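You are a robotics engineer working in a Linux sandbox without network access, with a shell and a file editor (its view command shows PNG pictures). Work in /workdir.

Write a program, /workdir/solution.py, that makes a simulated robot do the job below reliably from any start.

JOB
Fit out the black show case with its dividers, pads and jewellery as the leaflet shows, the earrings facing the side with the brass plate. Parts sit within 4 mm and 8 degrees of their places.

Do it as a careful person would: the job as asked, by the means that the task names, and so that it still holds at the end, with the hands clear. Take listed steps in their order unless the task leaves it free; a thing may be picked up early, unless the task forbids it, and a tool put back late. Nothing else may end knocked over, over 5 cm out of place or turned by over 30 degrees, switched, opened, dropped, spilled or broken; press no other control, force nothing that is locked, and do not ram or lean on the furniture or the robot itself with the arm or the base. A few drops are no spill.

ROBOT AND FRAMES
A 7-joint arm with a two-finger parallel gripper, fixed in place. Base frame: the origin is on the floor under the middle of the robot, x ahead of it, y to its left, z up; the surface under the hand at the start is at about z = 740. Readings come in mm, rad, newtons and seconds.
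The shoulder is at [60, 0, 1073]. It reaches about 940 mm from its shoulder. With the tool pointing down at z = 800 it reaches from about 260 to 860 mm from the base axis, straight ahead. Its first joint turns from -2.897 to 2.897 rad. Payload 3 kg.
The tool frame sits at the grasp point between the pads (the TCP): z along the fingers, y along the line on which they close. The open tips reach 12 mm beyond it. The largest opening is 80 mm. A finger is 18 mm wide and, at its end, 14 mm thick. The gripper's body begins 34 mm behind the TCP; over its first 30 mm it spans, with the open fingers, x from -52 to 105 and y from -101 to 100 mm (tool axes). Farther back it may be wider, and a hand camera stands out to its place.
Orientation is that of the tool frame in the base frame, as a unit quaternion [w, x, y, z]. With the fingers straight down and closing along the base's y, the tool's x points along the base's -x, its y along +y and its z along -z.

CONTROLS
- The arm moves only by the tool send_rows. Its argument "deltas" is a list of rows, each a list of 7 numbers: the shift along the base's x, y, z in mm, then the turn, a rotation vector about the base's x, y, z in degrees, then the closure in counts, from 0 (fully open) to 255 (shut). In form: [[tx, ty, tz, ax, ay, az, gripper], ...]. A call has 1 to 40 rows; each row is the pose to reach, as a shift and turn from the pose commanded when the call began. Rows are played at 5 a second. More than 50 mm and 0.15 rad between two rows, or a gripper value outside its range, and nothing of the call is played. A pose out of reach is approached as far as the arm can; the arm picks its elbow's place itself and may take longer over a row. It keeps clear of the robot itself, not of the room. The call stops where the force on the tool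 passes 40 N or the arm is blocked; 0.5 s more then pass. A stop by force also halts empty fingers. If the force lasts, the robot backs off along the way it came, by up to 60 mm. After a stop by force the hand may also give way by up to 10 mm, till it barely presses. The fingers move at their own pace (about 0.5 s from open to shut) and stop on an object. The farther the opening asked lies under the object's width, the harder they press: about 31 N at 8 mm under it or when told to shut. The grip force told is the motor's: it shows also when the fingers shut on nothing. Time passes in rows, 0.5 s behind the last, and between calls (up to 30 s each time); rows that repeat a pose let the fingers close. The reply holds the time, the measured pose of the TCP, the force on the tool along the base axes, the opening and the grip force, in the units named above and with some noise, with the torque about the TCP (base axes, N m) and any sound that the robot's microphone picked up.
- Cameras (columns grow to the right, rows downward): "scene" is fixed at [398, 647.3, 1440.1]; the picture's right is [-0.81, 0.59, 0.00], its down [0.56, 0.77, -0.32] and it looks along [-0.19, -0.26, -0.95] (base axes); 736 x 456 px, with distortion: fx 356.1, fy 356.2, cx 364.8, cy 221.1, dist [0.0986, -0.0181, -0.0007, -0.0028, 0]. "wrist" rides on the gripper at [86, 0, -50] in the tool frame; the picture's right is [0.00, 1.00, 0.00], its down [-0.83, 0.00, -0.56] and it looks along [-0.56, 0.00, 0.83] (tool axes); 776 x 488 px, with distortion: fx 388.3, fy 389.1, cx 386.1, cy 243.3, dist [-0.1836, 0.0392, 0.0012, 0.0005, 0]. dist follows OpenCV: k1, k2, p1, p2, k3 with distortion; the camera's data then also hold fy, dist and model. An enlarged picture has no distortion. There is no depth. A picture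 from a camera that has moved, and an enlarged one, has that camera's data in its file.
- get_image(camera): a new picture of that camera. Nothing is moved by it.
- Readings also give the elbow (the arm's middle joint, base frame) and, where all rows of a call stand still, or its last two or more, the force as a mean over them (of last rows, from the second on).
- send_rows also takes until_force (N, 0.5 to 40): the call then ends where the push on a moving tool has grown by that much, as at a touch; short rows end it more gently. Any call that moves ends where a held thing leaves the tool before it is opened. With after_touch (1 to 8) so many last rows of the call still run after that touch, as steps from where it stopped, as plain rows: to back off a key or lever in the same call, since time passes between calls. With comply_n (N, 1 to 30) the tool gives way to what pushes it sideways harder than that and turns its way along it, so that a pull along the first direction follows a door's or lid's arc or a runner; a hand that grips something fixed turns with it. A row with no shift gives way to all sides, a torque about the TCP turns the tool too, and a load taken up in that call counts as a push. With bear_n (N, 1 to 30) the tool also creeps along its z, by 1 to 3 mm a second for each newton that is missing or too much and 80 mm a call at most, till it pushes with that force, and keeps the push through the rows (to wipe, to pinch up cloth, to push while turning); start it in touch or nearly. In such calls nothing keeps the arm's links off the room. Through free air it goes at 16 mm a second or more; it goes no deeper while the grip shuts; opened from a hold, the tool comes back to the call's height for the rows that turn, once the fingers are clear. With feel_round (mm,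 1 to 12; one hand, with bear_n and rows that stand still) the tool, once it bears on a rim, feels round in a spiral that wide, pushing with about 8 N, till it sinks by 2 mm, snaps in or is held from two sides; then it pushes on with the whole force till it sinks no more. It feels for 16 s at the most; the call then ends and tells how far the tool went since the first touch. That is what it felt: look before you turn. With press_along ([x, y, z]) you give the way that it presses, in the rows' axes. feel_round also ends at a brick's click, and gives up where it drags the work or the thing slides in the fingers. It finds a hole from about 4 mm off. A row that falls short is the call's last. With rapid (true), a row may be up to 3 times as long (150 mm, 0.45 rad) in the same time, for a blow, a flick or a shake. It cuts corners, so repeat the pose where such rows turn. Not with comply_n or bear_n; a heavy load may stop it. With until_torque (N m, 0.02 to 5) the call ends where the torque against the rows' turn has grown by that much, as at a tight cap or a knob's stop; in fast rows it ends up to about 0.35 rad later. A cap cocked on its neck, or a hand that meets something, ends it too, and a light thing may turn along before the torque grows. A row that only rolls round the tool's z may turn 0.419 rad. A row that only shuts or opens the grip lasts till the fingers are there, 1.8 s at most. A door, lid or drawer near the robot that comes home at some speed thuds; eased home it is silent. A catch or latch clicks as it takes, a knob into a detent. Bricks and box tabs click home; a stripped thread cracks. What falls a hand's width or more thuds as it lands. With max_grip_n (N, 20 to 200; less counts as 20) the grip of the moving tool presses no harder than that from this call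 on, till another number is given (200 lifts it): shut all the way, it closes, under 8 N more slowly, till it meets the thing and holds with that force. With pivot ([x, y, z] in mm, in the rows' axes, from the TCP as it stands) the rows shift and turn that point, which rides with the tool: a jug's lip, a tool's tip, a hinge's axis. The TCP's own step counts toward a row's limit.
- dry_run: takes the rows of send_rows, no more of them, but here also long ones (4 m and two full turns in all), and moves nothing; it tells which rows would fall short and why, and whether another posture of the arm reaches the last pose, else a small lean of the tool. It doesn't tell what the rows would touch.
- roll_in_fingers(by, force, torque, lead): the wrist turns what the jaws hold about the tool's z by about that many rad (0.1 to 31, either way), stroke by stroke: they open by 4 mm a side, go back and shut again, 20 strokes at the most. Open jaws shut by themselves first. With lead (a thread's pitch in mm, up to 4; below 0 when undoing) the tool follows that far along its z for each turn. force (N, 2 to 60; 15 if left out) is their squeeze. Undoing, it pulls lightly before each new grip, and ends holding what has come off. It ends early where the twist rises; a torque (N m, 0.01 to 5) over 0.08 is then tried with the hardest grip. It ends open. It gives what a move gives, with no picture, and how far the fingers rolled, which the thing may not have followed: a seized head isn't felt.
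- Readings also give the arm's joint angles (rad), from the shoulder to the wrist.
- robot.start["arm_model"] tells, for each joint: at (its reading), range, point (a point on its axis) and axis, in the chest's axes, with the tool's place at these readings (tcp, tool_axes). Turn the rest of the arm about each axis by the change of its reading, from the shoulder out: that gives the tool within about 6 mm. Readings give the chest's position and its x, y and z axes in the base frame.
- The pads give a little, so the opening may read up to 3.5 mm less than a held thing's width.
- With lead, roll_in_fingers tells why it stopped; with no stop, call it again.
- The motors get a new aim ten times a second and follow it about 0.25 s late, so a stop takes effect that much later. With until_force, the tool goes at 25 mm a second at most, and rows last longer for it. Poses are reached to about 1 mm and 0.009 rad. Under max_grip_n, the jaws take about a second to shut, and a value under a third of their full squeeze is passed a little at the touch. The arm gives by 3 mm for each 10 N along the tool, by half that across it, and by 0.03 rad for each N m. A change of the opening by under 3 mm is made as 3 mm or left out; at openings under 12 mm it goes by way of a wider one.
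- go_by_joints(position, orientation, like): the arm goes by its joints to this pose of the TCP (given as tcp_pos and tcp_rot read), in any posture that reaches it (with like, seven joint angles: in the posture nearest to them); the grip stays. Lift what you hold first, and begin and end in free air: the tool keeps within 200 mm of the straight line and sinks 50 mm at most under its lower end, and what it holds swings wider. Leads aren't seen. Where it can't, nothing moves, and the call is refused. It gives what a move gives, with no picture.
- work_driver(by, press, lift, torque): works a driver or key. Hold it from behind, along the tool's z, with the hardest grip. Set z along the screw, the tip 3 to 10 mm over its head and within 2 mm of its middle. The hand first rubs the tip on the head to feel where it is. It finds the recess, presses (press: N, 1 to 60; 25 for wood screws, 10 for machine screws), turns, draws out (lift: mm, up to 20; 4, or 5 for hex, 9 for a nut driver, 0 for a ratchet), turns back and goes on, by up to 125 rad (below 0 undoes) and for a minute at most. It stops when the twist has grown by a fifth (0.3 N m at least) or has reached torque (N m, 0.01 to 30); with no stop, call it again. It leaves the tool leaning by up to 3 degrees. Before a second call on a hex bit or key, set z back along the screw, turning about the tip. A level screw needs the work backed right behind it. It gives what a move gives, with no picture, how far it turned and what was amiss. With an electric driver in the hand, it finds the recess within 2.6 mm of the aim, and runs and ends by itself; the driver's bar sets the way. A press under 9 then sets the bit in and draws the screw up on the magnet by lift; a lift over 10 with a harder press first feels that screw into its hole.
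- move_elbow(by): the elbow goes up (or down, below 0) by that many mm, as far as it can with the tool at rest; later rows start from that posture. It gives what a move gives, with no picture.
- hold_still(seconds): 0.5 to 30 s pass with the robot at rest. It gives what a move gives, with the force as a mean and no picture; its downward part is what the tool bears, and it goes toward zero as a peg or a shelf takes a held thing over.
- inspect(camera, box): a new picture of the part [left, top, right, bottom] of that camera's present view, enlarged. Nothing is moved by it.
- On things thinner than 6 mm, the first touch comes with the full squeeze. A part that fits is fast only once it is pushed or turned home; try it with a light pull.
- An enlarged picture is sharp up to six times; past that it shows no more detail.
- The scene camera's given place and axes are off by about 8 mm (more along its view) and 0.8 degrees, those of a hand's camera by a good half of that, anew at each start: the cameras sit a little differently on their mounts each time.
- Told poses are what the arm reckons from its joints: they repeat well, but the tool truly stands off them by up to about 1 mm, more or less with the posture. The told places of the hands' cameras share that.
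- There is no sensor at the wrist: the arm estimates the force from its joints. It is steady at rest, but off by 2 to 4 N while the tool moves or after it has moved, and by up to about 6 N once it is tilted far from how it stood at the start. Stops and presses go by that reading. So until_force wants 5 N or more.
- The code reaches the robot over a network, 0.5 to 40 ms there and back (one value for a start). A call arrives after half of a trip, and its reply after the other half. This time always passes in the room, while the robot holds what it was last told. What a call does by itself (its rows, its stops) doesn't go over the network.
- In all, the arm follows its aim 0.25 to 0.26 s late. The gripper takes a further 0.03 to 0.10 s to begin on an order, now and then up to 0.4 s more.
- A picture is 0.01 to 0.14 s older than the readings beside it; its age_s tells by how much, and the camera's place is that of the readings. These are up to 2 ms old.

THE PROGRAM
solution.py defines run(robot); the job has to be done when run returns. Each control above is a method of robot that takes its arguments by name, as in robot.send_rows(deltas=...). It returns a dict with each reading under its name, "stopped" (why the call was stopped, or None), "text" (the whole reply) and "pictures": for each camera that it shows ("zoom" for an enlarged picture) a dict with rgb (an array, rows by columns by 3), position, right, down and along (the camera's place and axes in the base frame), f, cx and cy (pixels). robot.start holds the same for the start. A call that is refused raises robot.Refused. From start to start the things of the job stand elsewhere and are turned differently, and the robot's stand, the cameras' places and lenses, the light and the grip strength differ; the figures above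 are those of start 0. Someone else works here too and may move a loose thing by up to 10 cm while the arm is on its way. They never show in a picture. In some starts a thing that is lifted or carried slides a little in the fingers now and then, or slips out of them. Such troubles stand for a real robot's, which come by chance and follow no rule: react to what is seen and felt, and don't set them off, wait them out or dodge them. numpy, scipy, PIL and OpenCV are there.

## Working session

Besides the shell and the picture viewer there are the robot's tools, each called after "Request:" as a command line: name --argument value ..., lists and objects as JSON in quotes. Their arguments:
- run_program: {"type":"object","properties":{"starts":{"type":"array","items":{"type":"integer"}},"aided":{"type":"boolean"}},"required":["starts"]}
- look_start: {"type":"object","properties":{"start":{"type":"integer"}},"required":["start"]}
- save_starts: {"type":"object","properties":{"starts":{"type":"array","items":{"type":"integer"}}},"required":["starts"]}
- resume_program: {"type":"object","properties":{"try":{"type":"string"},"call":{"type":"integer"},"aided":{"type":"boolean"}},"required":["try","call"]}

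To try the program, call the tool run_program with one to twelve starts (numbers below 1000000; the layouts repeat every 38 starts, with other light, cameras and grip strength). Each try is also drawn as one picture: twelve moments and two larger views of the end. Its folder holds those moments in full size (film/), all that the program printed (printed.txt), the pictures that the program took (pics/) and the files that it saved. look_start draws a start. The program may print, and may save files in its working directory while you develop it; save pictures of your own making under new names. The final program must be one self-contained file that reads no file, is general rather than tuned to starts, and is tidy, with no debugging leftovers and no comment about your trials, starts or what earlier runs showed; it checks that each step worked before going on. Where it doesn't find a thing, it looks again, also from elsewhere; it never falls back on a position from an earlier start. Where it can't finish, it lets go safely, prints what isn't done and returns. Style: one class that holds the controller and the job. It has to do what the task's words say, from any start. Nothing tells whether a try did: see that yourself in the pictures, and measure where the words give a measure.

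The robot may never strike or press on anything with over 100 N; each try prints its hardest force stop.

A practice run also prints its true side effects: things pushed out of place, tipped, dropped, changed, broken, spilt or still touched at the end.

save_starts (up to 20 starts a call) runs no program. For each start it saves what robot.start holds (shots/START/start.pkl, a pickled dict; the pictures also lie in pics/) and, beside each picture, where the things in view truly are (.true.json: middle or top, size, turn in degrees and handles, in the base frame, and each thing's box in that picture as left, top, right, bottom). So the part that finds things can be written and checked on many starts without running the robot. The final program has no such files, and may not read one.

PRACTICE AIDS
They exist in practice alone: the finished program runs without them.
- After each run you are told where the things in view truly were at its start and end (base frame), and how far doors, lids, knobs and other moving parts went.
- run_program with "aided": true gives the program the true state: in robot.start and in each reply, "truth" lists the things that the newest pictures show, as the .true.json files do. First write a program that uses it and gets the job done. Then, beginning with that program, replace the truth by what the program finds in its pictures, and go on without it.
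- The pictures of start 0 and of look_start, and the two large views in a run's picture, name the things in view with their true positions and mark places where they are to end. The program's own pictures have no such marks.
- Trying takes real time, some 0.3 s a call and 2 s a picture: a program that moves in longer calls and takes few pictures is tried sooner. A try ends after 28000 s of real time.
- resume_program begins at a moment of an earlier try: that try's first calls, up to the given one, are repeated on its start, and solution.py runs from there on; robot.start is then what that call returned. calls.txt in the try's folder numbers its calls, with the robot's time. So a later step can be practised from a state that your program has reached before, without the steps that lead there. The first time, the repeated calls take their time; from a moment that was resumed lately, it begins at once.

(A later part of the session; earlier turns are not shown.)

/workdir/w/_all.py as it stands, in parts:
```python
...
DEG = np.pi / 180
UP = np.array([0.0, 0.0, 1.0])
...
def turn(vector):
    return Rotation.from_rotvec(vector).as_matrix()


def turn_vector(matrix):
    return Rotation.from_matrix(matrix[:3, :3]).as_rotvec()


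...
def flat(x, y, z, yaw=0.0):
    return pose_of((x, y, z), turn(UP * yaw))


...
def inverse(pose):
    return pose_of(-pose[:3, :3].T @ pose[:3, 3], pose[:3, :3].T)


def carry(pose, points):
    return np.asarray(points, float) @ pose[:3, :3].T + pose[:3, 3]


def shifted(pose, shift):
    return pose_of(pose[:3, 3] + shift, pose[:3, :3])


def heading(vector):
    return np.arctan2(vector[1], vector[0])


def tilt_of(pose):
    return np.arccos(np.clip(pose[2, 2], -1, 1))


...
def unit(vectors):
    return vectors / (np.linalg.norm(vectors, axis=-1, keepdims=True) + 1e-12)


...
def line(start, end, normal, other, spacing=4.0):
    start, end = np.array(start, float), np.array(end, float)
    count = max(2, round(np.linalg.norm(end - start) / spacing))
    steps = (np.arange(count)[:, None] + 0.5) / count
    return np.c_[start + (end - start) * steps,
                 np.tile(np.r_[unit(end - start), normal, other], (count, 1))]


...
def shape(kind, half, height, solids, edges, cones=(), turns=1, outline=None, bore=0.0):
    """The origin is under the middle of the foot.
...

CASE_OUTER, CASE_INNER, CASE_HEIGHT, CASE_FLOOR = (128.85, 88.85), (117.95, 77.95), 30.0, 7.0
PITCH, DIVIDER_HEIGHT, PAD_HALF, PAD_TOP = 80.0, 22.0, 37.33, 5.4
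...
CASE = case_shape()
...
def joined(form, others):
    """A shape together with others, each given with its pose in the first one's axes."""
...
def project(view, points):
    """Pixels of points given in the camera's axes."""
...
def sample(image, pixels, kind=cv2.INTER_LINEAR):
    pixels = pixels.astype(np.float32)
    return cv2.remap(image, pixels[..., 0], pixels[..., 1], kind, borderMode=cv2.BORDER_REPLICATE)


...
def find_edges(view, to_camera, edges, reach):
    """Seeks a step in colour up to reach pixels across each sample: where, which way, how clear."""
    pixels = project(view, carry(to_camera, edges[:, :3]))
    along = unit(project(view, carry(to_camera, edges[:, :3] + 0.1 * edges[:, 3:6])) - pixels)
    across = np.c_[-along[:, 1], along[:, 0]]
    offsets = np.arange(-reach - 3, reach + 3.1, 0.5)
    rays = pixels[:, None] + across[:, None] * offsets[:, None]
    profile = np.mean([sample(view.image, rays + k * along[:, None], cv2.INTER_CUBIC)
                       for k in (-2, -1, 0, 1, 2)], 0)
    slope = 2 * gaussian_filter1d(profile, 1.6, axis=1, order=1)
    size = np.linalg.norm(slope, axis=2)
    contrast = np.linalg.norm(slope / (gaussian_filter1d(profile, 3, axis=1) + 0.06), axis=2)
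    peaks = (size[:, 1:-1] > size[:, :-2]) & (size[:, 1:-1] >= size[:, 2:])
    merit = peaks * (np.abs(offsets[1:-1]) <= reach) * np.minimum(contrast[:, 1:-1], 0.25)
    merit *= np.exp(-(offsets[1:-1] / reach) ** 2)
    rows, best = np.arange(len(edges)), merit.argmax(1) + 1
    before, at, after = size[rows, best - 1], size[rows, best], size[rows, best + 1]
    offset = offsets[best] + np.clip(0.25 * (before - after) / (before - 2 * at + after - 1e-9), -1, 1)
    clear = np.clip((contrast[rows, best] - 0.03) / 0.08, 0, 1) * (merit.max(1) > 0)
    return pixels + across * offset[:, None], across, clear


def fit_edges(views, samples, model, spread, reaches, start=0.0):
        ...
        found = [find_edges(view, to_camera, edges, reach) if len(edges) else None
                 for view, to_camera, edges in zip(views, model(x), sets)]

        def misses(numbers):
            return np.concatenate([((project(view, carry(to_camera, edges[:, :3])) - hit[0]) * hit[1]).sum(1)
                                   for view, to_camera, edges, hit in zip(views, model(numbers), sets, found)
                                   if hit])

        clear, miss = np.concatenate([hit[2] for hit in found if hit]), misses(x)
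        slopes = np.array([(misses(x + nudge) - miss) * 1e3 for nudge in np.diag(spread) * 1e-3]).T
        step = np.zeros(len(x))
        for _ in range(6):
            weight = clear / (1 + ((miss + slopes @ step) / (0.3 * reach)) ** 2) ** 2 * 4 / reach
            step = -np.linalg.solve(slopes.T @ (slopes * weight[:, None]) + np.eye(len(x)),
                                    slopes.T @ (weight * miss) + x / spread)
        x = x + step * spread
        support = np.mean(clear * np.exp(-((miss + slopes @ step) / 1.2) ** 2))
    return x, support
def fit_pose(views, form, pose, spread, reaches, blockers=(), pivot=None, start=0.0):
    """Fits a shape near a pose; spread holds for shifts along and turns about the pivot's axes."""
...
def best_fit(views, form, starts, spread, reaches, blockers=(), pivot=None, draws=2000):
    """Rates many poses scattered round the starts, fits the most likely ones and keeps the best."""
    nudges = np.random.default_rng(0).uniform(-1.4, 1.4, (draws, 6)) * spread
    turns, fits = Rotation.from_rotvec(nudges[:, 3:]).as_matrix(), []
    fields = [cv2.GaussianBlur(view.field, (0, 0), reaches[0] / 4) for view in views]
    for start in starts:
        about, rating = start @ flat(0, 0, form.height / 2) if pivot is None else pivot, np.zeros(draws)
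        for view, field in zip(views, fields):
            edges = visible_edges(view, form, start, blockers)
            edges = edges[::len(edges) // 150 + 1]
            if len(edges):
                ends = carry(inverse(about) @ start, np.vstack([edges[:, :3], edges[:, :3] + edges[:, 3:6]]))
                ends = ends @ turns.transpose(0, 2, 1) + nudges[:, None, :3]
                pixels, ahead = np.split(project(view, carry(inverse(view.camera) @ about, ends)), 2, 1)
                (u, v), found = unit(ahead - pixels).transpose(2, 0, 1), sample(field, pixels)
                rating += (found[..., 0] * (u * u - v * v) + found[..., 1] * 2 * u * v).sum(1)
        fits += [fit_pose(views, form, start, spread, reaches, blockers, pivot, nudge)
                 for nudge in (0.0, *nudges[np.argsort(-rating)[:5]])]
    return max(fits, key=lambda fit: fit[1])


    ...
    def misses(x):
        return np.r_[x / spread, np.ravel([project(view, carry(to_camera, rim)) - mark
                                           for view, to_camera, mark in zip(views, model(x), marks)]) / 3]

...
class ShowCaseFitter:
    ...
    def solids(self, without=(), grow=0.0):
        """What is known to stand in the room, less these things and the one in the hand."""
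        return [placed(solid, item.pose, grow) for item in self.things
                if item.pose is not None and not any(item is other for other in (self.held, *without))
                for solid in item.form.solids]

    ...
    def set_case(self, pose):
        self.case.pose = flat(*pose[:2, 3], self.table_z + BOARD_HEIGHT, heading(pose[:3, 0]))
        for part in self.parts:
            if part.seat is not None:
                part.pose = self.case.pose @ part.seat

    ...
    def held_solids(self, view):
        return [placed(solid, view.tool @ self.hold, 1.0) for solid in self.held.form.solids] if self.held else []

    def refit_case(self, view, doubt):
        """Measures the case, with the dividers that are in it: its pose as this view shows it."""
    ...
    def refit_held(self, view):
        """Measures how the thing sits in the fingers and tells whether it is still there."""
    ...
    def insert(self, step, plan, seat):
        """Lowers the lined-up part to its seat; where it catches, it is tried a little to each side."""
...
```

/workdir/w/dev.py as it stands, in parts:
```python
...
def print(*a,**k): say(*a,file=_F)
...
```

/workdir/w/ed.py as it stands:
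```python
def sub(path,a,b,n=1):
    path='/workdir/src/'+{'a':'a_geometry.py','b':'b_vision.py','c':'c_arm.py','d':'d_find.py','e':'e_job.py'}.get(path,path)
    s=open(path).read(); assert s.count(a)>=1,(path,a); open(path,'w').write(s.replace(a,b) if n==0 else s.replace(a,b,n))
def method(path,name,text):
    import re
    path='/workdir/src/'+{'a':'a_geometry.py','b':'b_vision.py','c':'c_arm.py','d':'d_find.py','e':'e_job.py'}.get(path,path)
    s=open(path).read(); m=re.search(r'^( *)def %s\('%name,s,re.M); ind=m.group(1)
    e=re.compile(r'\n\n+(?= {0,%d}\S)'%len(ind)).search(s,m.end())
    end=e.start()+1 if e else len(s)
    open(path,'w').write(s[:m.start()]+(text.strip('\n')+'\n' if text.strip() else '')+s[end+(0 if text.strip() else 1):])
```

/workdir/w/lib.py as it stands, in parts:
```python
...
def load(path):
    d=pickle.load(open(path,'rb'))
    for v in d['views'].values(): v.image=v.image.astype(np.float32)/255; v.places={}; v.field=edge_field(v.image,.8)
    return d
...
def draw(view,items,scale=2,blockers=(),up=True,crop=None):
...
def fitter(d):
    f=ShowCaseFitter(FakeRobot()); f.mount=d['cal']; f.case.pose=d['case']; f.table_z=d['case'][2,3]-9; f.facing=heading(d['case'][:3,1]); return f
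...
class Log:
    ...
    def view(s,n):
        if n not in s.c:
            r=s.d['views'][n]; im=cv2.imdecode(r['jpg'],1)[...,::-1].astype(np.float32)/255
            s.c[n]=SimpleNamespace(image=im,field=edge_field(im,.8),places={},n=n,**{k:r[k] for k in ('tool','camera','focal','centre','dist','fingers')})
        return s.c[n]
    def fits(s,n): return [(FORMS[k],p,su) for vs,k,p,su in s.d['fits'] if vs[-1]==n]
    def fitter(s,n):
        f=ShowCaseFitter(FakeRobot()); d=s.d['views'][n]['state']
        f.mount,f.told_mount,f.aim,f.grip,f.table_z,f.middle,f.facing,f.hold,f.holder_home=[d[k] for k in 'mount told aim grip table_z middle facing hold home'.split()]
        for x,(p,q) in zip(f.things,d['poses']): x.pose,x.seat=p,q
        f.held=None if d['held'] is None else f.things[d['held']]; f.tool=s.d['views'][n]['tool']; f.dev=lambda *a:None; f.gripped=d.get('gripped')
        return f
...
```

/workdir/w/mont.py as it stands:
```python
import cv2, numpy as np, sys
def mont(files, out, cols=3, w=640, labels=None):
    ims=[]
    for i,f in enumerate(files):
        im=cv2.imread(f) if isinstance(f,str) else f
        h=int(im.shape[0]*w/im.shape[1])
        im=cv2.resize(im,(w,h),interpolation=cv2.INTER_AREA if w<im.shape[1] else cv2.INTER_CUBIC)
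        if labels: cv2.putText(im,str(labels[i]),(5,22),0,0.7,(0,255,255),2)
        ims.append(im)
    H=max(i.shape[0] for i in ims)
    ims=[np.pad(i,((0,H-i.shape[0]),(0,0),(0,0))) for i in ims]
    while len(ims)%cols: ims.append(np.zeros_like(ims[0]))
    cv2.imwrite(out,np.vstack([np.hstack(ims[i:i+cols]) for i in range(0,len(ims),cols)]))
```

View /workdir/w/m.png

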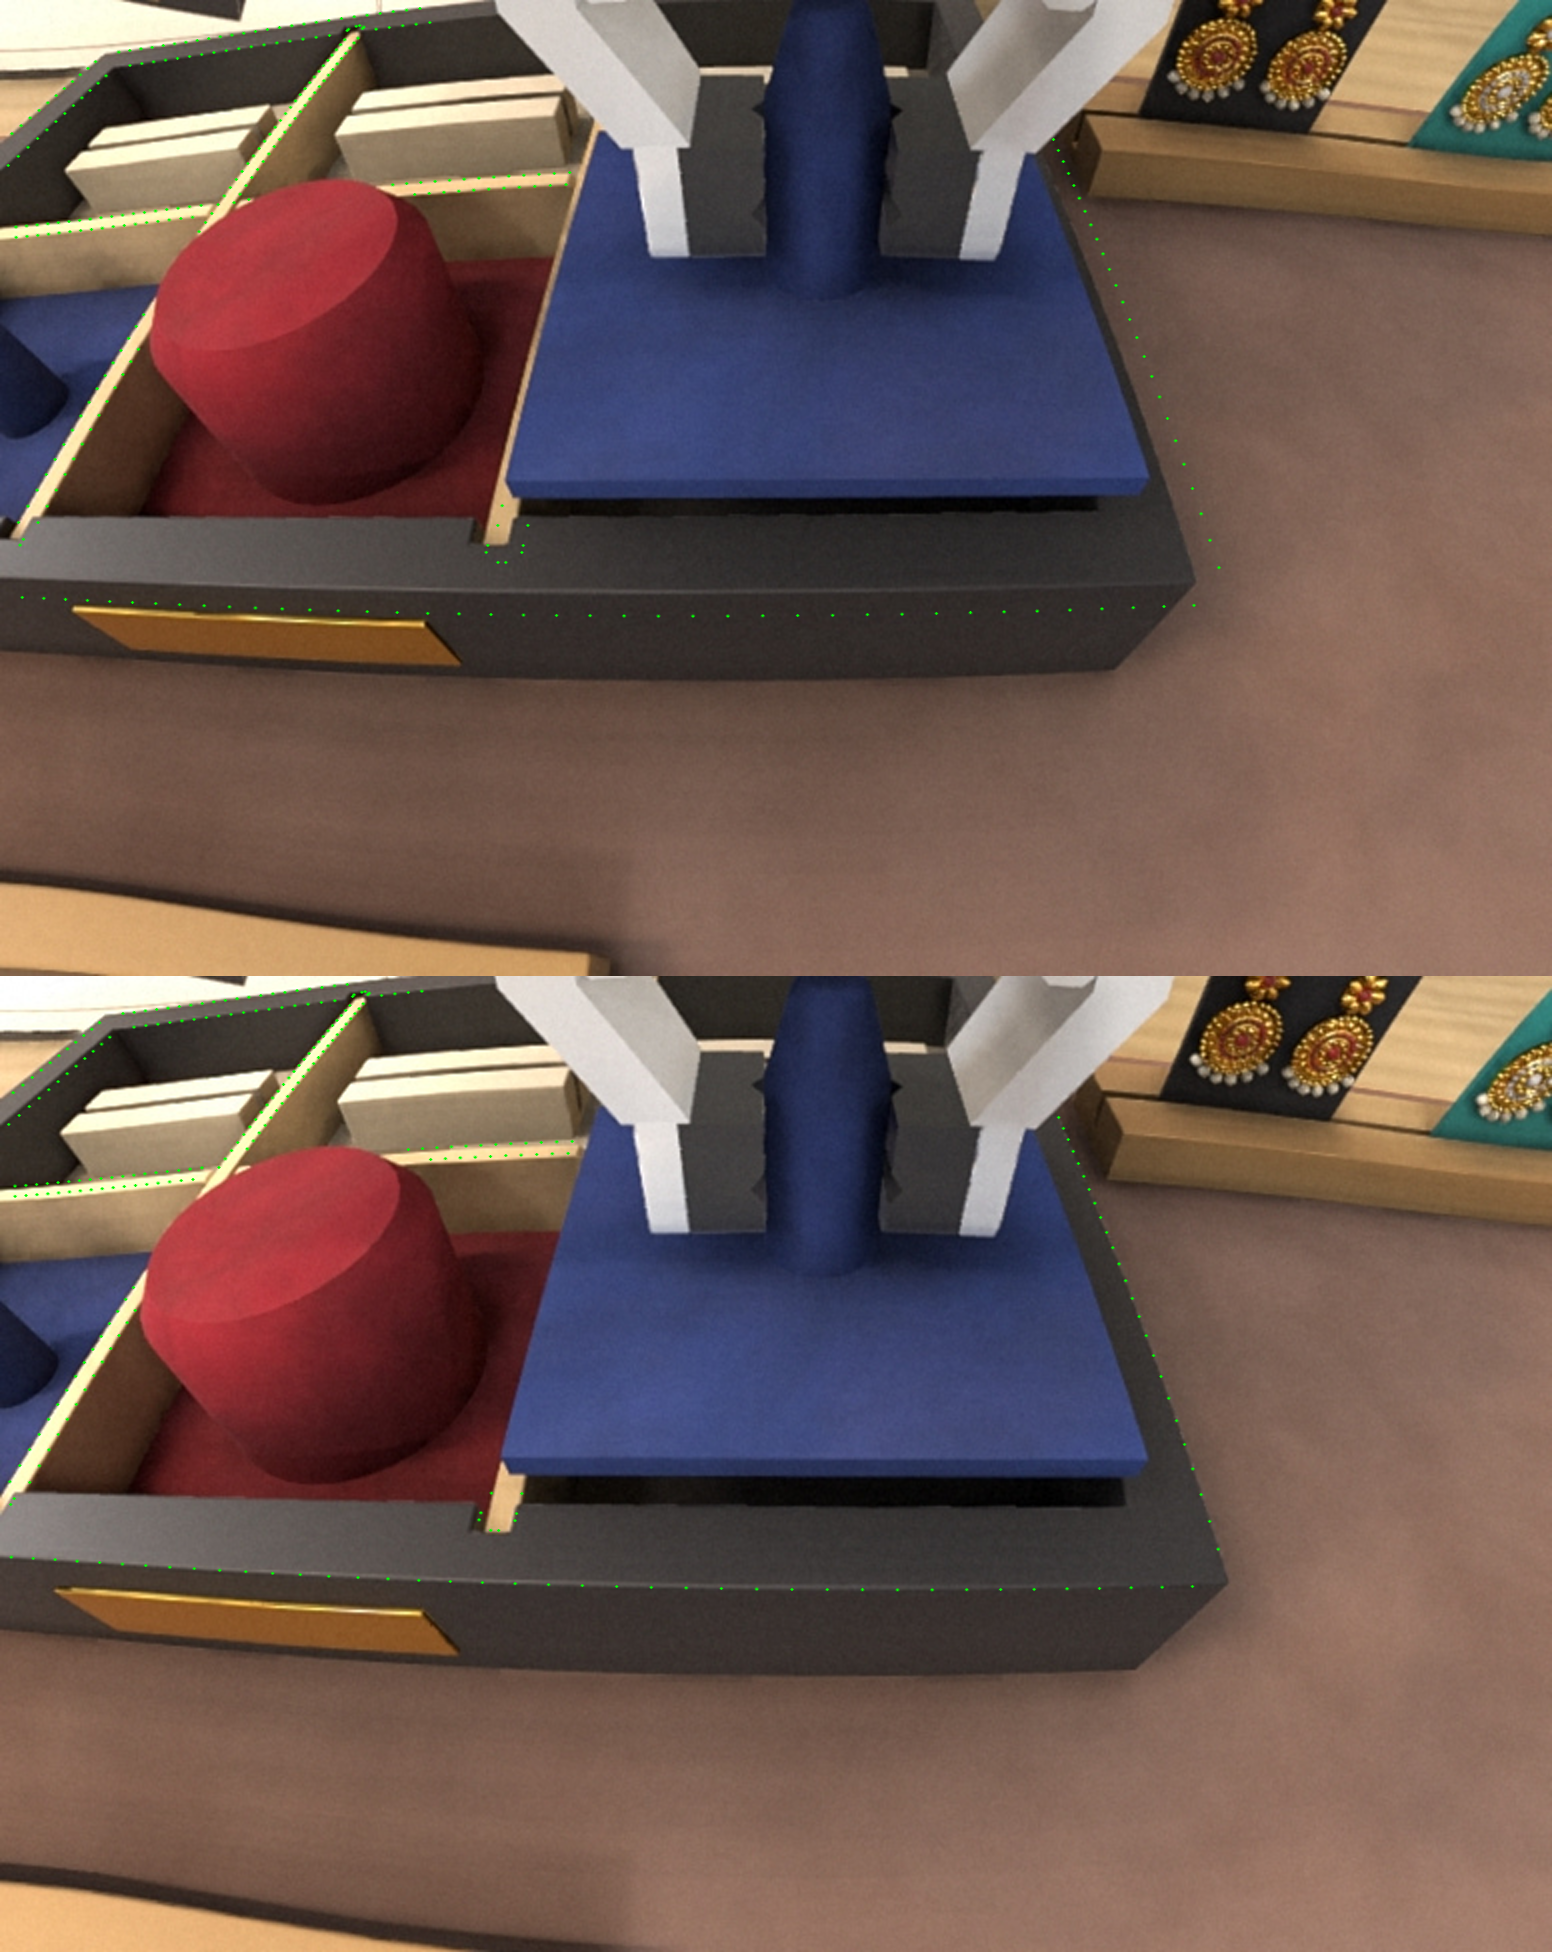

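```bash
cd /workdir; export OMP_NUM_THREADS=1; cat > w/t19.py <<'E'
import sys; sys.path.insert(0,'/workdir/w')
from lib import *
# residual (in mm of height) of the foot edge and of the divider tops, given a rim-only fit
for run in ('015_start77','015_start83'):
  L=Log(run); foot=[];div=[]
  for n,r in enumerate(L.d['views']):
    c=[x for x in L.fits(n) if x[0].kind=='case']
    if not c or r['state']['held'] is not None or n<8: continue
    f=L.fitter(n); v=L.view(n)
    dividers=[p for p in f.parts if p.seat is not None and p.form.half[1]==2]
    bl=f.solids([f.case,f.board],.5)
    pose,su=fit_pose([v],CASE,c[-1][1],(1,1,1,.004,.004,.004),(4,2,2),bl)
    out=[]
    x,y=CASE_OUTER
    F=shape('f',CASE_OUTER,30,CASE.solids,[line((3-x,s*y,0),(x-3,s*y,0),(0,s,0),(0,s,0)) for s in (1,-1)]+[line((s*x,3-y,0),(s*x,y-3,0),(s,0,0),(s,0,0)) for s in (1,-1)])
    p,s1=fit_pose([v],F,pose,(1e-3,1e-3,3,1e-5,1e-5,1e-5),(8,4,2),bl); o='%d su%.2f tilt%.2f z%.1f foot %.2f (%.2f)'%(n,su,tilt_of(pose)/DEG,pose[2,3],(inverse(pose)@p)[2,3],s1)
    for d in dividers:
        T=shape('d',d.form.half,22,d.form.solids,[d.form.edges[d.form.edges[:,2]==22]])
        st=pose@d.seat
        p,s1=fit_pose([v],T,st,(.3,.3,1,1e-5,1e-5,1e-3),(4,2,2),f.solids([d,f.board],.3)); o+=' | %s %.2f'%((inverse(st)@p)[1:3,3],s1)
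    print(o)
E
python w/t19.py
```

```text
15 su0.93 tilt0.08 z747.5 foot 0.63 (0.99) | [ 0.11 -0.85] 0.98
23 su0.95 tilt0.18 z747.9 foot 1.11 (0.98) | [0.16 0.55] 0.96 | [ 0.09 -0.61] 0.94
31 su0.93 tilt0.19 z747.7 foot 0.00 (0.00) | [0.12 0.6 ] 0.96 | [ 0.09 -0.32] 0.97 | [ 0.06 -0.48] 0.99
39 su0.87 tilt0.31 z747.1 foot 0.00 (0.00) | [ 0.32 -0.92] 0.99 | [-0.26  0.6 ] 0.99 | [0.   0.15] 0.99
45 su0.90 tilt0.19 z747.7 foot 0.00 (0.00) | [ 0.2  -0.87] 0.98 | [-0.31 -1.27] 0.99 | [-0.36  0.77] 0.98
50 su0.84 tilt0.07 z748.1 foot -0.00 (0.00) | [ 0.03 -0.68] 0.97 | [-0.11 -1.3 ] 0.99 | [-0.38 -1.46] 0.97
66 su0.81 tilt0.22 z747.6 foot -1.02 (0.66) | [ 0.11 -0.86] 0.99 | [ 0.09 -0.23] 0.99 | [ 0.04 -0.19] 0.99
71 su0.84 tilt0.19 z747.7 foot 1.29 (0.58) | [ 0.13 -1.02] 0.99 | [-0.26 -0.78] 0.99 | [-0.32  0.59] 0.97
98 su0.80 tilt0.10 z747.6 foot 0.34 (0.82) | [ 0.16 -1.16] 0.98 | [-0.1  -0.82] 1.00 | [-0.33 -0.98] 0.99
104 su0.83 tilt0.16 z747.8 foot -0.23 (0.67) | [ 0.13 -1.01] 0.98 | [-0.22 -0.94] 0.99 | [-0.28  0.53] 0.98
111 su0.85 tilt0.26 z747.5 foot 0.00 (0.00) | [ 0.07 -0.72] 0.98 | [ 0.15 -0.5 ] 0.98 | [ 0.04 -0.38] 0.99
118 su0.83 tilt0.14 z747.7 foot 1.12 (0.86) | [ 0.14 -1.01] 0.99 | [-0.22 -0.78] 0.99 | [-0.26  0.55] 0.97
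125 su0.82 tilt0.15 z747.8 foot 0.00 (0.00) | [ 0.16 -1.35] 0.98 | [-0.09 -1.07] 1.00 | [-0.31 -1.46] 0.98
137 su0.90 tilt0.15 z747.5 foot 0.00 (0.00) | [ 0.13 -1.  ] 0.78 | [-0.3  -1.11] 0.69 | [-0.3   0.59] 0.97
15 su0.94 tilt0.11 z748.7 foot 1.07 (0.99) | [ 0.06 -0.07] 0.90
25 su0.82 tilt0.12 z748.6 foot 0.00 (0.00) | [-0.18  0.66] 0.84 | [ 0.12 -0.92] 0.90
30 su0.91 tilt0.19 z748.3 foot 0.00 (0.00) | [0.11 0.75] 0.83 | [-0.02  0.48] 0.93 | [ 0.08 -0.33] 0.91
36 su0.85 tilt0.13 z747.8 foot 0.00 (0.00) | [ 0.37 -0.6 ] 0.93 | [0.21 0.87] 0.89 | [ 0.08 -0.17] 0.92
43 su0.90 tilt0.14 z748.1 foot 0.00 (0.00) | [ 0.23 -0.37] 0.94 | [ 0.41 -1.06] 0.93 | [-0.07  0.5 ] 0.92
49 su0.85 tilt0.14 z748.9 foot 0.00 (0.00) | [ 0.05 -0.02] 0.95 | [ 0.17 -1.33] 0.93 | [-0.22 -0.6 ] 0.94
55 su0.78 tilt0.18 z748.1 foot -0.48 (0.80) | [ 0.1 -0.2] 0.96 | [0.13 0.53] 0.90 | [ 0.09 -0.41] 0.92
60 su0.79 tilt0.13 z748.5 foot 0.29 (0.71) | [ 0.07 -0.19] 0.96 | [ 0.23 -0.05] 0.97 | [0.03 0.07] 0.93
65 su0.77 tilt0.13 z748.8 foot 1.01 (0.73) | [ 0.1  -0.32] 0.96 | [ 0.12 -0.47] 0.96 | [-0.09  0.09] 0.94
70 su0.79 tilt0.10 z748.7 foot 0.44 (0.60) | [ 0.07 -0.3 ] 0.96 | [ 0.2  -0.04] 0.97 | [ 0.08 -0.03] 0.93
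75 su0.85 tilt0.28 z748.1 foot 0.00 (0.00) | [ 0.09 -0.13] 0.97 | [-0.07  0.38] 0.96 | [ 0.06 -0.46] 0.89
80 su0.82 tilt0.11 z748.5 foot 0.00 (0.00) | [ 0.1  -0.31] 0.96 | [0.21 0.02] 0.97 | [0.05 0.06] 0.90
86 su0.76 tilt0.18 z748.8 foot 0.00 (0.00) | [ 0.13 -0.65] 0.96 | [ 0.12 -0.72] 0.96 | [-0.12 -0.21] 0.94
96 su0.88 tilt0.13 z748.6 foot 0.00 (0.00) | [ 0.08 -0.15] 0.72 | [ 0.28 -0.6 ] 0.62 | [0.02 0.1 ] 0.90
```

```bash
cd /workdir; export OMP_NUM_THREADS=1; cp -r src /tmp/src_015; cat > /tmp/e.py <<'E'
import sys; sys.path.insert(0,'/workdir/w')
from ed import *
sub('b','''    """Seeks a step in colour up to reach pixels across each sample: where, which way, how clear."""
    pixels = project(view, carry(to_camera, edges[:, :3]))
    along = unit(project(view, carry(to_camera, edges[:, :3] + 0.1 * edges[:, 3:6])) - pixels)
''','''    """Seeks a step in colour up to reach pixels across each sample.

    Returns where it is, which way it runs, how clear it is and how long the sample shows.
    """
    pixels = project(view, carry(to_camera, edges[:, :3]))
    ahead = project(view, carry(to_camera, edges[:, :3] + 0.1 * edges[:, 3:6])) - pixels
    along = unit(ahead)
''')
sub('b','return pixels + across * offset[:, None], across, clear','return pixels + across * offset[:, None], across, clear, np.linalg.norm(ahead, axis=1)')
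sub('b','''        clear, miss = np.concatenate([hit[2] for hit in found if hit]), misses(x)
''','''        clear, length = (np.concatenate([hit[k] for hit in found if hit]) for k in (2, 3))
        clear, miss = clear * length / length.mean(), misses(x)
''')
sub('b','''                rating += (found[..., 0] * (u * u - v * v) + found[..., 1] * 2 * u * v).sum(1)''','''                agreement = found[..., 0] * (u * u - v * v) + found[..., 1] * 2 * u * v
                rating += agreement @ np.linalg.norm(ahead - pixels, axis=2).mean(0)''')
sub('a','30.0, 7.0','30.0, 6.5')
E
python /tmp/e.py; cat > w/t20.py <<'E'
import sys; sys.path.insert(0,'/workdir/w')
from lib import *
for run in sys.argv[1:]:
  L=Log(run); P=[]
  for n,r in enumerate(L.d['views']):
    c=[x for x in L.fits(n) if x[0].kind=='case']
    if not c or n<8: continue
    f=L.fitter(n); v=L.view(n)
    for p in f.parts:
        if p.seat is not None: p.seat=shifted(p.seat,-.5*UP)
    f.set_case(f.case.pose)
    p=f.refit_case(v,4)
    P.append((n,r['state']['held'],c[-1][1][:3,3],None if p is None else p[:3,3]))
  med=np.median([p[3] for p in P if p[3] is not None],0); print(run,med)
  old=np.array([p[2]-med for p in P]); new=np.array([p[3]-med for p in P if p[3] is not None]); print(' old',old.std(0),'new',new.std(0),len(old),len(new))
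  for n,h,a,b in P:
    if b is None or np.abs(b-med).max()>1.0: print('  ',n,h,a-med,None if b is None else b-med)
E
python w/t20.py 015_start77 & python w/t20.py 015_start83 > /tmp/o2; wait; cat /tmp/o2
```

```text
015_start77 [566.77 310.35 747.45]
 old [0.76 2.12 0.71] new [0.45 0.89 0.28] 100 100
   10 5 [1.38 2.62 0.12] [1.38 2.6  0.08]
   11 5 [1.1  2.5  0.32] [1.24 2.18 0.26]
   12 5 [1.52 2.31 0.28] [1.5  2.28 0.24]
   13 5 [1.33 2.58 0.29] [1.3  2.25 0.23]
   14 5 [1.35 2.71 0.28] [1.31 2.39 0.21]
   15 None [1.56 2.54 0.09] [ 1.5   2.48 -0.02]
   18 6 [ 0.46  1.72 -0.13] [ 0.88  2.23 -0.27]
   19 6 [ 0.42  1.34 -0.01] [ 0.67  3.22 -0.72]
   20 6 [0.07 1.27 0.24] [ 0.75  3.19 -0.68]
   21 6 [-0.09  1.35  0.2 ] [ 0.56  3.22 -0.71]
   22 6 [-0.11  1.4   0.22] [ 0.57  3.14 -0.62]
015_start83 [552.04 386.09 748.48]
 old [0.39 0.44 0.32] new [0.36 0.29 0.22] 61 61
   20 6 [0.68 1.13 0.53] [-1.03  0.7  -0.01]
   23 6 [ 0.22  1.15 -0.14] [-1.2   0.51 -0.45]
   24 6 [ 0.26  1.18 -0.16] [-1.2   0.5  -0.49]
```

```bash
cd /workdir; export OMP_NUM_THREADS=1; cat > w/t18.py <<'E'
import sys; sys.path.insert(0,'/workdir/w')
from lib import *
ims=[]
for run,n in zip(sys.argv[1::2],sys.argv[2::2]):
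    L=Log(run); n=int(n)
    f=L.fitter(n); v=L.view(n)
    for p in f.parts:
        if p.seat is not None and run<'016': p.seat=shifted(p.seat,-.5*UP)
    pose=f.refit_case(v,4); f.refit_held(v)
    dividers=[p for p in f.parts if p.seat is not None and p.form.half[1]==2]
    form=joined(CASE,[(p.form,p.seat) for p in dividers])
    bl=f.solids([f.case,f.board,*dividers],.5)+f.held_solids(v)
    a=draw(v,[(form,pose)],2,bl); b=draw(v,[(f.held.form,v.tool@f.hold,(0,0,255))],2); m=(b[...,2]>250)&(b[...,1]<60); a[m]=b[m]
    ims.append(a)
    print(pose[:3,3])
cv2.imwrite('/workdir/w/m.png',np.vstack(ims))
E
python w/t18.py 015_start77 22 015_start83 20
```

```text
[567.34 313.49 746.83]
[551.01 386.79 748.47]
```

View /workdir/w/m.png

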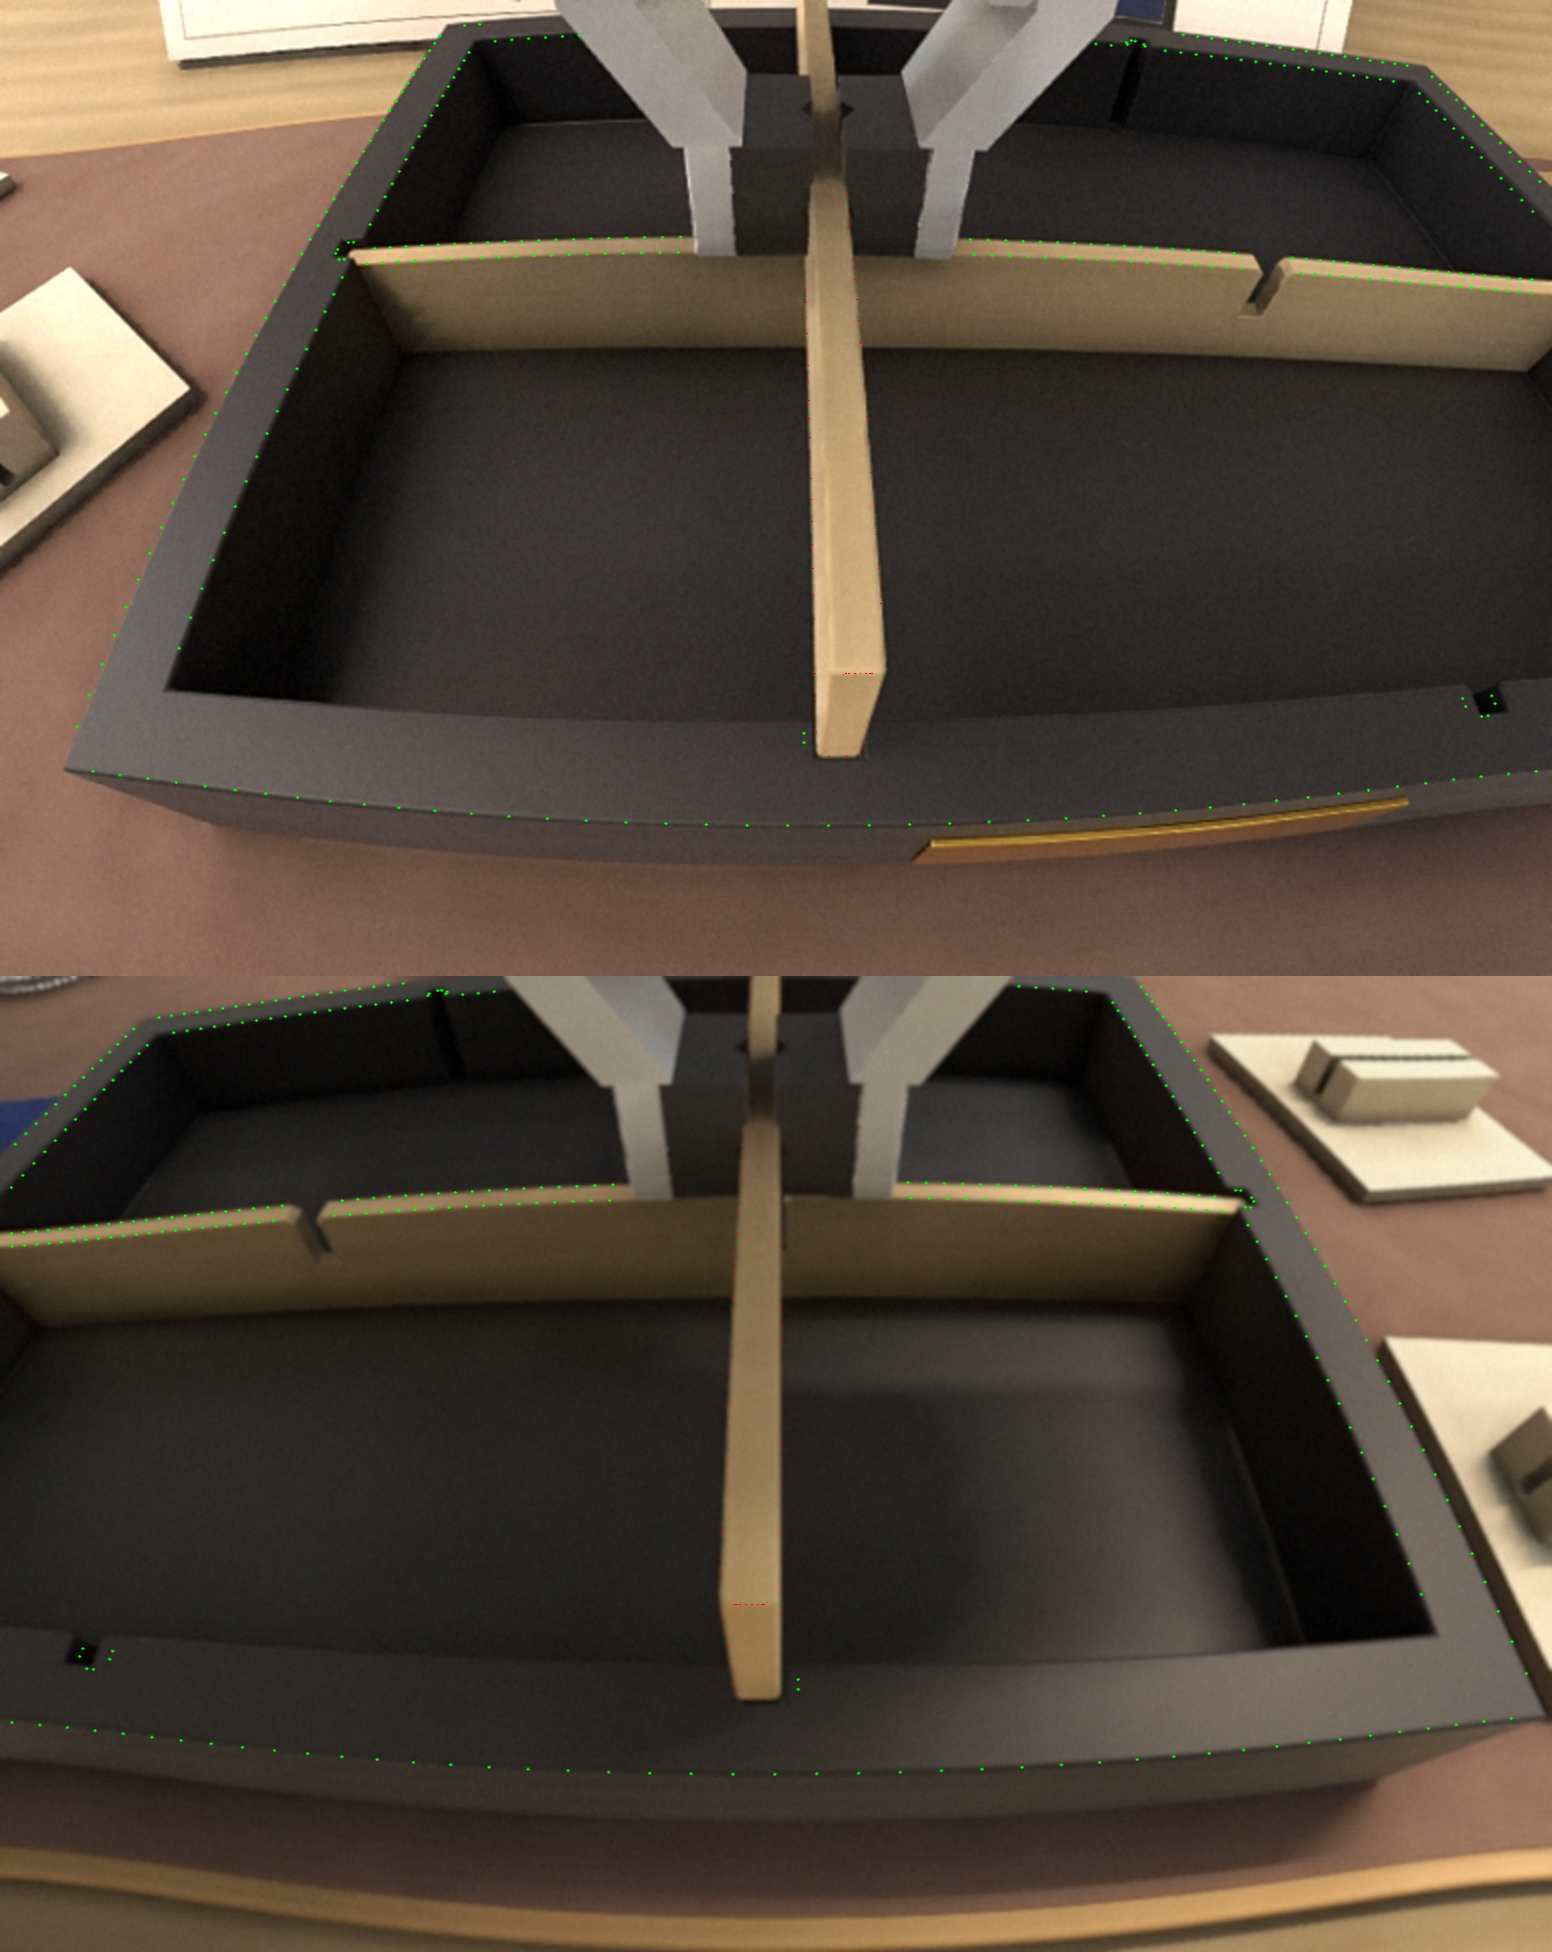

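```bash
cd /workdir; export OMP_NUM_THREADS=1; cat > w/t21.py <<'E'
import sys; sys.path.insert(0,'/workdir/w')
from lib import *
for run,ns in (('015_start77',(14,15,18,22,26,30,38,44,49,58,70,76,97)),('015_start83',(12,15,20,24,28,34,41,47,53,58,63))):
  L=Log(run)
  for n in ns:
    f=L.fitter(n); v=L.view(n)
    for p in f.parts:
        if p.seat is not None: p.seat=shifted(p.seat,-.5*UP)
    f.set_case(f.case.pose)
    dividers=[p for p in f.parts if p.seat is not None and p.form.half[1]==2]
    form=joined(CASE,[(p.form,p.seat) for p in dividers])
    bl=f.solids([f.case,f.board,*dividers],.5)+f.held_solids(v); o='%d %s'%(n,f.held.name[-5:] if f.held else '     ')
    for fm,t,z in ((form,.001,.5),(form,.004,1),(CASE,.004,1)):
        p,su=best_fit([v],fm,[f.case.pose],(3,3,z,t,t,3/130),(8,4,2),bl if fm is form else f.solids([f.case,f.board],.5)+f.held_solids(v),draws=1500)
        top=p@flat(0,0,30)
        o+=' | %s %s %.2f'%(top[:3,3].round(1),(turn_vector(turn(UP*np.pi/4)@p[:3,:3]@np.eye(3))*1e3)[:2].round(0),su)+' y%.2f'%(heading(p[:3,0])/DEG)
    print(o)
E
python w/t21.py
```

```text
14  long | [568.  312.8 777.7] [ 0. -2.] 0.79 y-45.37 | [567.9 312.7 777.8] [ 2. -5.] 0.81 y-45.37 | [567.9 312.7 777.8] [ 2. -5.] 0.81 y-45.37
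15       | [568.3 312.8 777.4] [ 1. -0.] 0.92 y-45.22 | [568.3 312.8 777.4] [ 1. -0.] 0.93 y-45.22 | [568.3 312.9 777.5] [1. 0.] 0.94 y-45.24
18 short | [567.6 312.5 777.2] [ 2. -1.] 0.79 y-45.20 | [567.2 313.3 776.8] [ 7. -6.] 0.83 y-45.47 | [567.8 312.9 777.5] [-0. -1.] 0.81 y-45.31
22 short | [567.3 313.5 776.8] [ 1. -2.] 0.74 y-45.38 | [567.3 313.6 776.8] [ 9. -3.] 0.84 y-45.45 | [567.7 312.9 777.6] [ 0. -2.] 0.84 y-45.38
26 short | [566.  310.5 777.4] [1. 1.] 0.86 y-44.91 | [566.  310.5 777.4] [1. 2.] 0.86 y-44.89 | [565.9 311.1 777.7] [-1. -2.] 0.84 y-45.09
30 short | [566.1 310.3 777.5] [-0.  1.] 0.83 y-44.86 | [566.1 310.2 777.5] [-2.  3.] 0.83 y-44.82 | [566.  311.  777.8] [-0. -1.] 0.89 y-45.09
38 cream | [566.8 310.2 777.4] [-3.  1.] 0.92 y-44.99 | [566.8 310.2 777.4] [-4.  1.] 0.93 y-44.97 | [566.7 310.4 777.3] [-4.  2.] 0.93 y-44.92
44 cream | [566.8 310.2 777.5] [-2.  1.] 0.94 y-44.97 | [566.8 310.2 777.5] [-3.  1.] 0.94 y-44.96 | [566.5 310.7 777.5] [-4.  1.] 0.95 y-44.96
49 cream | [566.4 311.  777.3] [-2. -2.] 0.91 y-44.93 | [566.4 311.  777.3] [-3. -3.] 0.92 y-44.94 | [566.4 311.1 777.2] [-4. -3.] 0.88 y-44.93
58 blue | [566.8 310.3 777.1] [ 1. -0.] 0.77 y-45.10 | [567.3 310.8 776.6] [11. -0.] 0.91 y-45.02 | [566.5 310.8 777.5] [ 4. -2.] 0.87 y-45.00
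70 red | [566.8 309.9 777.2] [0. 1.] 0.76 y-45.09 | [566.8 309.8 777.7] [3. 6.] 0.84 y-45.02 | [566.7 310.  777.8] [2. 3.] 0.85 y-45.10
76 blue | [566.7 310.2 777.4] [1. 1.] 0.87 y-44.94 | [566.7 310.2 777.3] [-1.  5.] 0.89 y-44.85 | [566.7 310.2 777.5] [1. 3.] 0.94 y-44.92
97 blue | [566.8 310.3 777.4] [1. 1.] 0.85 y-44.94 | [566.8 310.3 777.4] [0. 2.] 0.86 y-44.92 | [566.7 310.3 777.5] [0. 3.] 0.94 y-44.89
12  long | [551.7 385.9 778.8] [0. 1.] 0.94 y-47.12 | [551.6 385.8 778.8] [1. 1.] 0.94 y-47.13 | [551.6 385.8 778.8] [1. 1.] 0.94 y-47.13
15       | [551.6 386.5 778.8] [1. 1.] 0.91 y-47.20 | [551.6 386.5 778.7] [1. 1.] 0.91 y-47.18 | [551.6 386.5 778.7] [1. 1.] 0.94 y-47.18
20 short | [551.  386.9 778.5] [-2. -4.] 0.80 y-46.89 | [550.8 387.1 778.5] [-4. -6.] 0.82 y-46.80 | [551.7 386.5 779. ] [ 2. -2.] 0.88 y-47.23
24 short | [550.8 386.7 778. ] [-1. -2.] 0.77 y-46.82 | [550.6 386.9 777.9] [-3. -4.] 0.76 y-46.71 | [551.2 386.1 778.4] [ 4. -2.] 0.73 y-47.14
28 short | [552.2 385.8 778.4] [4. 2.] 0.80 y-47.07 | [552.2 385.8 778.5] [6. 2.] 0.81 y-47.05 | [552.1 386.3 778.7] [1. 1.] 0.82 y-47.26
34 cream | [552.2 385.9 778.4] [0. 1.] 0.85 y-47.02 | [552.1 385.9 778.2] [2. 5.] 0.88 y-47.06 | [552.1 386.2 778.3] [-2.  2.] 0.90 y-47.15
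41 cream | [552.2 386.1 778.5] [-0. -0.] 0.87 y-46.99 | [552.2 386.1 778.5] [-1. -1.] 0.87 y-46.98 | [553.  385.9 778.6] [-5.  1.] 0.94 y-47.23
47 cream | [551.9 385.8 778.4] [0. 0.] 0.88 y-47.16 | [551.9 385.8 778.4] [-0.  1.] 0.88 y-47.16 | [552.1 385.8 778.2] [ 0. -1.] 0.90 y-47.26
53 blue | [551.8 386.  778.3] [1. 0.] 0.70 y-47.28 | [552.2 385.9 778.2] [5. 8.] 0.80 y-47.00 | [552.1 385.4 778.9] [1. 2.] 0.80 y-47.19
58 red | [551.6 386.1 778.6] [0. 1.] 0.80 y-47.07 | [551.6 386.  778.7] [1. 2.] 0.80 y-47.05 | [551.9 386.2 778.6] [0. 1.] 0.74 y-47.31
63 blue | [552.4 385.8 778.7] [2. 2.] 0.90 y-47.18 | [552.4 385.9 778.6] [2. 4.] 0.91 y-47.16 | [552.3 385.8 778.7] [0. 5.] 0.88 y-47.18
```

```bash
cd /workdir; export OMP_NUM_THREADS=1; cat w/tr.py; python - <<'E'
import pickle
d=pickle.load(open('/workdir/runs/015_start108/log.pkl','rb'))
t=d['views'][-1]['truth']; print(type(t)); 
for x in (t if isinstance(t,list) else t.get('wrist',t))[:4]: print(x)
E
tail -12 runs/015_start108/dev.txt | cut -c1-200; grep -n "left the" -B3 -A3 runs/015_start78/dev.txt | cut -c1-250; cat runs/015_start108/calls.txt | tail -22 | cut -c1-200
```

```text
import pickle,json,numpy as np
def truth(i):
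    T={}
    for c in ('scene','wrist'):
        for t in json.load(open(f'/workdir/shots/{i}/pics/000_{c}.true.json'))['things']:
            T[(t['name'],tuple(t['centre']))]=t
    return list(T.values())
<class 'list'>
{'name': 'black show case', 'centre': [656.0, 364.0, 764.0], 'size': [258.0, 178.0, 30.0], 'yaw': -45.0, 'tilt': 0, 'foot_top_z': [749.0, 779.0]}
{'name': 'long divider', 'centre': [656.0, 364.0, 766.0], 'size': [243.0, 4.0, 22.0], 'yaw': -45.0, 'tilt': 0, 'foot_top_z': [755.0, 777.0]}
{'name': 'short divider', 'centre': [544.0, 248.0, 772.0], 'size': [163.0, 4.0, 22.0], 'yaw': -53.0, 'tilt': 0, 'foot_top_z': [761.0, 783.0]}
{'name': 'short divider', 'centre': [628.0, 393.0, 766.0], 'size': [163.0, 4.0, 22.0], 'yaw': 45.0, 'tilt': 0, 'foot_top_z': [755.0, 777.0]}
    elif self.take(item, plan, view) and self.put_in(step, plan):
                                         ~~~~~~~~~~~^^^^^^^^^^^^
  File "solution.py", line 1301, in put_in
    self.put_down(plan, plan.take)
    ~~~~~~~~~~~~~^^^^^^^^^^^^^^^^^
  File "solution.py", line 1312, in put_down
    self.slipped(item)
    ~~~~~~~~~~~~^^^^^^
  File "solution.py", line 1316, in slipped
    raise RuntimeError("slipped " + item.name)
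RuntimeError: slipped pale wood short
end t 188 real 245
77-   examine cream -> view34 crea:0.90  v34
78-   plan cream cream/cream -> plan(c0.6 lean 0/0 yaw -31/90 open 32)   v34
79-   take cream plan(c0.6 lean 0/0 yaw -31/90 open 32) -> True crea:0.85 open 19.2 v35
80:   ! call 173 stopped in row 5: the held thing left the tool; the commanded pose is now the measured one F [-1.0, -0.1, -1.2] open 0.0 
81-Traceback (most recent call last):
82-  File "solution.py", line 1505, in run
83-    try: main(s,RESUME[1] if RESUME else None)
126 166.8 s send_rows
127 167.5 s send_rows
128 169.0 s send_rows
129 170.5 s send_rows
130 171.4 s send_rows
131 172.9 s send_rows
132 173.0 s dry_run
133 176.1 s send_rows
134 177.2 s hold_still
135 177.2 s get_image
136 177.2 s dry_run
137 178.6 s send_rows
138 179.6 s hold_still
139 179.6 s get_image
140 179.7 s dry_run
141 182.2 s send_rows
142 183.2 s hold_still
143 183.2 s get_image
144 183.3 s dry_run
145 187.0 s send_rows
146 188.0 s hold_still
147 188.1 s get_image
```

```bash
cd /workdir; python - <<'E'
import pickle
d=pickle.load(open('/workdir/runs/015_start77/log.pkl','rb'))
seen={}
for v in d['views'][-6:]:
    for x in v['truth']: seen[(x['name'],tuple(x['centre']))]=x
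for x in seen.values(): print(x)
E
```

```text
{'name': 'black show case', 'centre': [567.0, 311.0, 764.0], 'size': [258.0, 178.0, 30.0], 'yaw': -45.0, 'tilt': 0, 'foot_top_z': [749.0, 779.0]}
{'name': 'long divider', 'centre': [567.0, 311.0, 766.0], 'size': [243.0, 4.0, 22.0], 'yaw': -45.0, 'tilt': 0, 'foot_top_z': [755.0, 777.0]}
{'name': 'short divider', 'centre': [595.0, 282.0, 766.0], 'size': [163.0, 4.0, 22.0], 'yaw': -135.0, 'tilt': 0, 'foot_top_z': [755.0, 777.0]}
{'name': 'short divider', 'centre': [538.0, 339.0, 766.0], 'size': [163.0, 4.0, 22.0], 'yaw': -135.0, 'tilt': 0, 'foot_top_z': [755.0, 777.0]}
{'name': 'cream slotted pad', 'centre': [595.0, 339.0, 764.0], 'size': [75.0, 75.0, 19.0], 'yaw': 135.0, 'tilt': 0, 'foot_top_z': [755.0, 774.0]}
{'name': 'pink earring card', 'centre': [858.0, 87.0, 785.0], 'size': [50.0, 5.0, 64.0], 'yaw': -46.0, 'tilt': 6, 'foot_top_z': [753.0, 817.0]}
{'name': 'cream slotted pad', 'centre': [652.0, 282.0, 764.0], 'size': [75.0, 75.0, 19.0], 'yaw': -45.0, 'tilt': 0, 'foot_top_z': [755.0, 774.0]}
{'name': 'black earring card', 'centre': [577.0, 356.0, 842.0], 'size': [50.0, 5.0, 64.0], 'yaw': -42.0, 'tilt': 35, 'foot_top_z': [801.0, 882.0]}
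{'name': 'cream slotted pad', 'centre': [538.0, 396.0, 764.0], 'size': [75.0, 75.0, 19.0], 'yaw': -45.0, 'tilt': 0, 'foot_top_z': [755.0, 774.0]}
{'name': 'teal earring card', 'centre': [799.0, 148.0, 785.0], 'size': [50.0, 5.0, 64.0], 'yaw': -46.0, 'tilt': 6, 'foot_top_z': [753.0, 817.0]}
{'name': 'blue finger pad', 'centre': [482.0, 339.0, 776.0], 'size': [75.0, 75.0, 42.0], 'yaw': -45.0, 'tilt': 0, 'foot_top_z': [755.0, 797.0]}
{'name': 'gold band ring', 'centre': [482.0, 340.0, 764.0], 'size': [23.0, 21.0, 9.0], 'yaw': -108.0, 'tilt': 0, 'foot_top_z': [760.0, 769.0]}
{'name': 'narrow gold bangle', 'centre': [539.0, 282.0, 778.0], 'size': [60.0, 60.0, 12.0], 'yaw': -23.0, 'tilt': 0, 'foot_top_z': [772.0, 784.0]}
{'name': 'blue finger pad', 'centre': [596.0, 226.0, 776.0], 'size': [75.0, 75.0, 42.0], 'yaw': -45.0, 'tilt': 0, 'foot_top_z': [755.0, 797.0]}
{'name': 'silver band ring', 'centre': [596.0, 226.0, 764.0], 'size': [23.0, 21.0, 9.0], 'yaw': 53.0, 'tilt': 0, 'foot_top_z': [760.0, 769.0]}
{'name': 'narrow silver bangle', 'centre': [539.0, 282.0, 766.0], 'size': [60.0, 60.0, 12.0], 'yaw': -34.0, 'tilt': 0, 'foot_top_z': [760.0, 772.0]}
{'name': 'black earring card', 'centre': [525.0, 358.0, 780.0], 'size': [50.0, 5.0, 64.0], 'yaw': -49.0, 'tilt': 90, 'foot_top_z': [777.0, 782.0]}
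```

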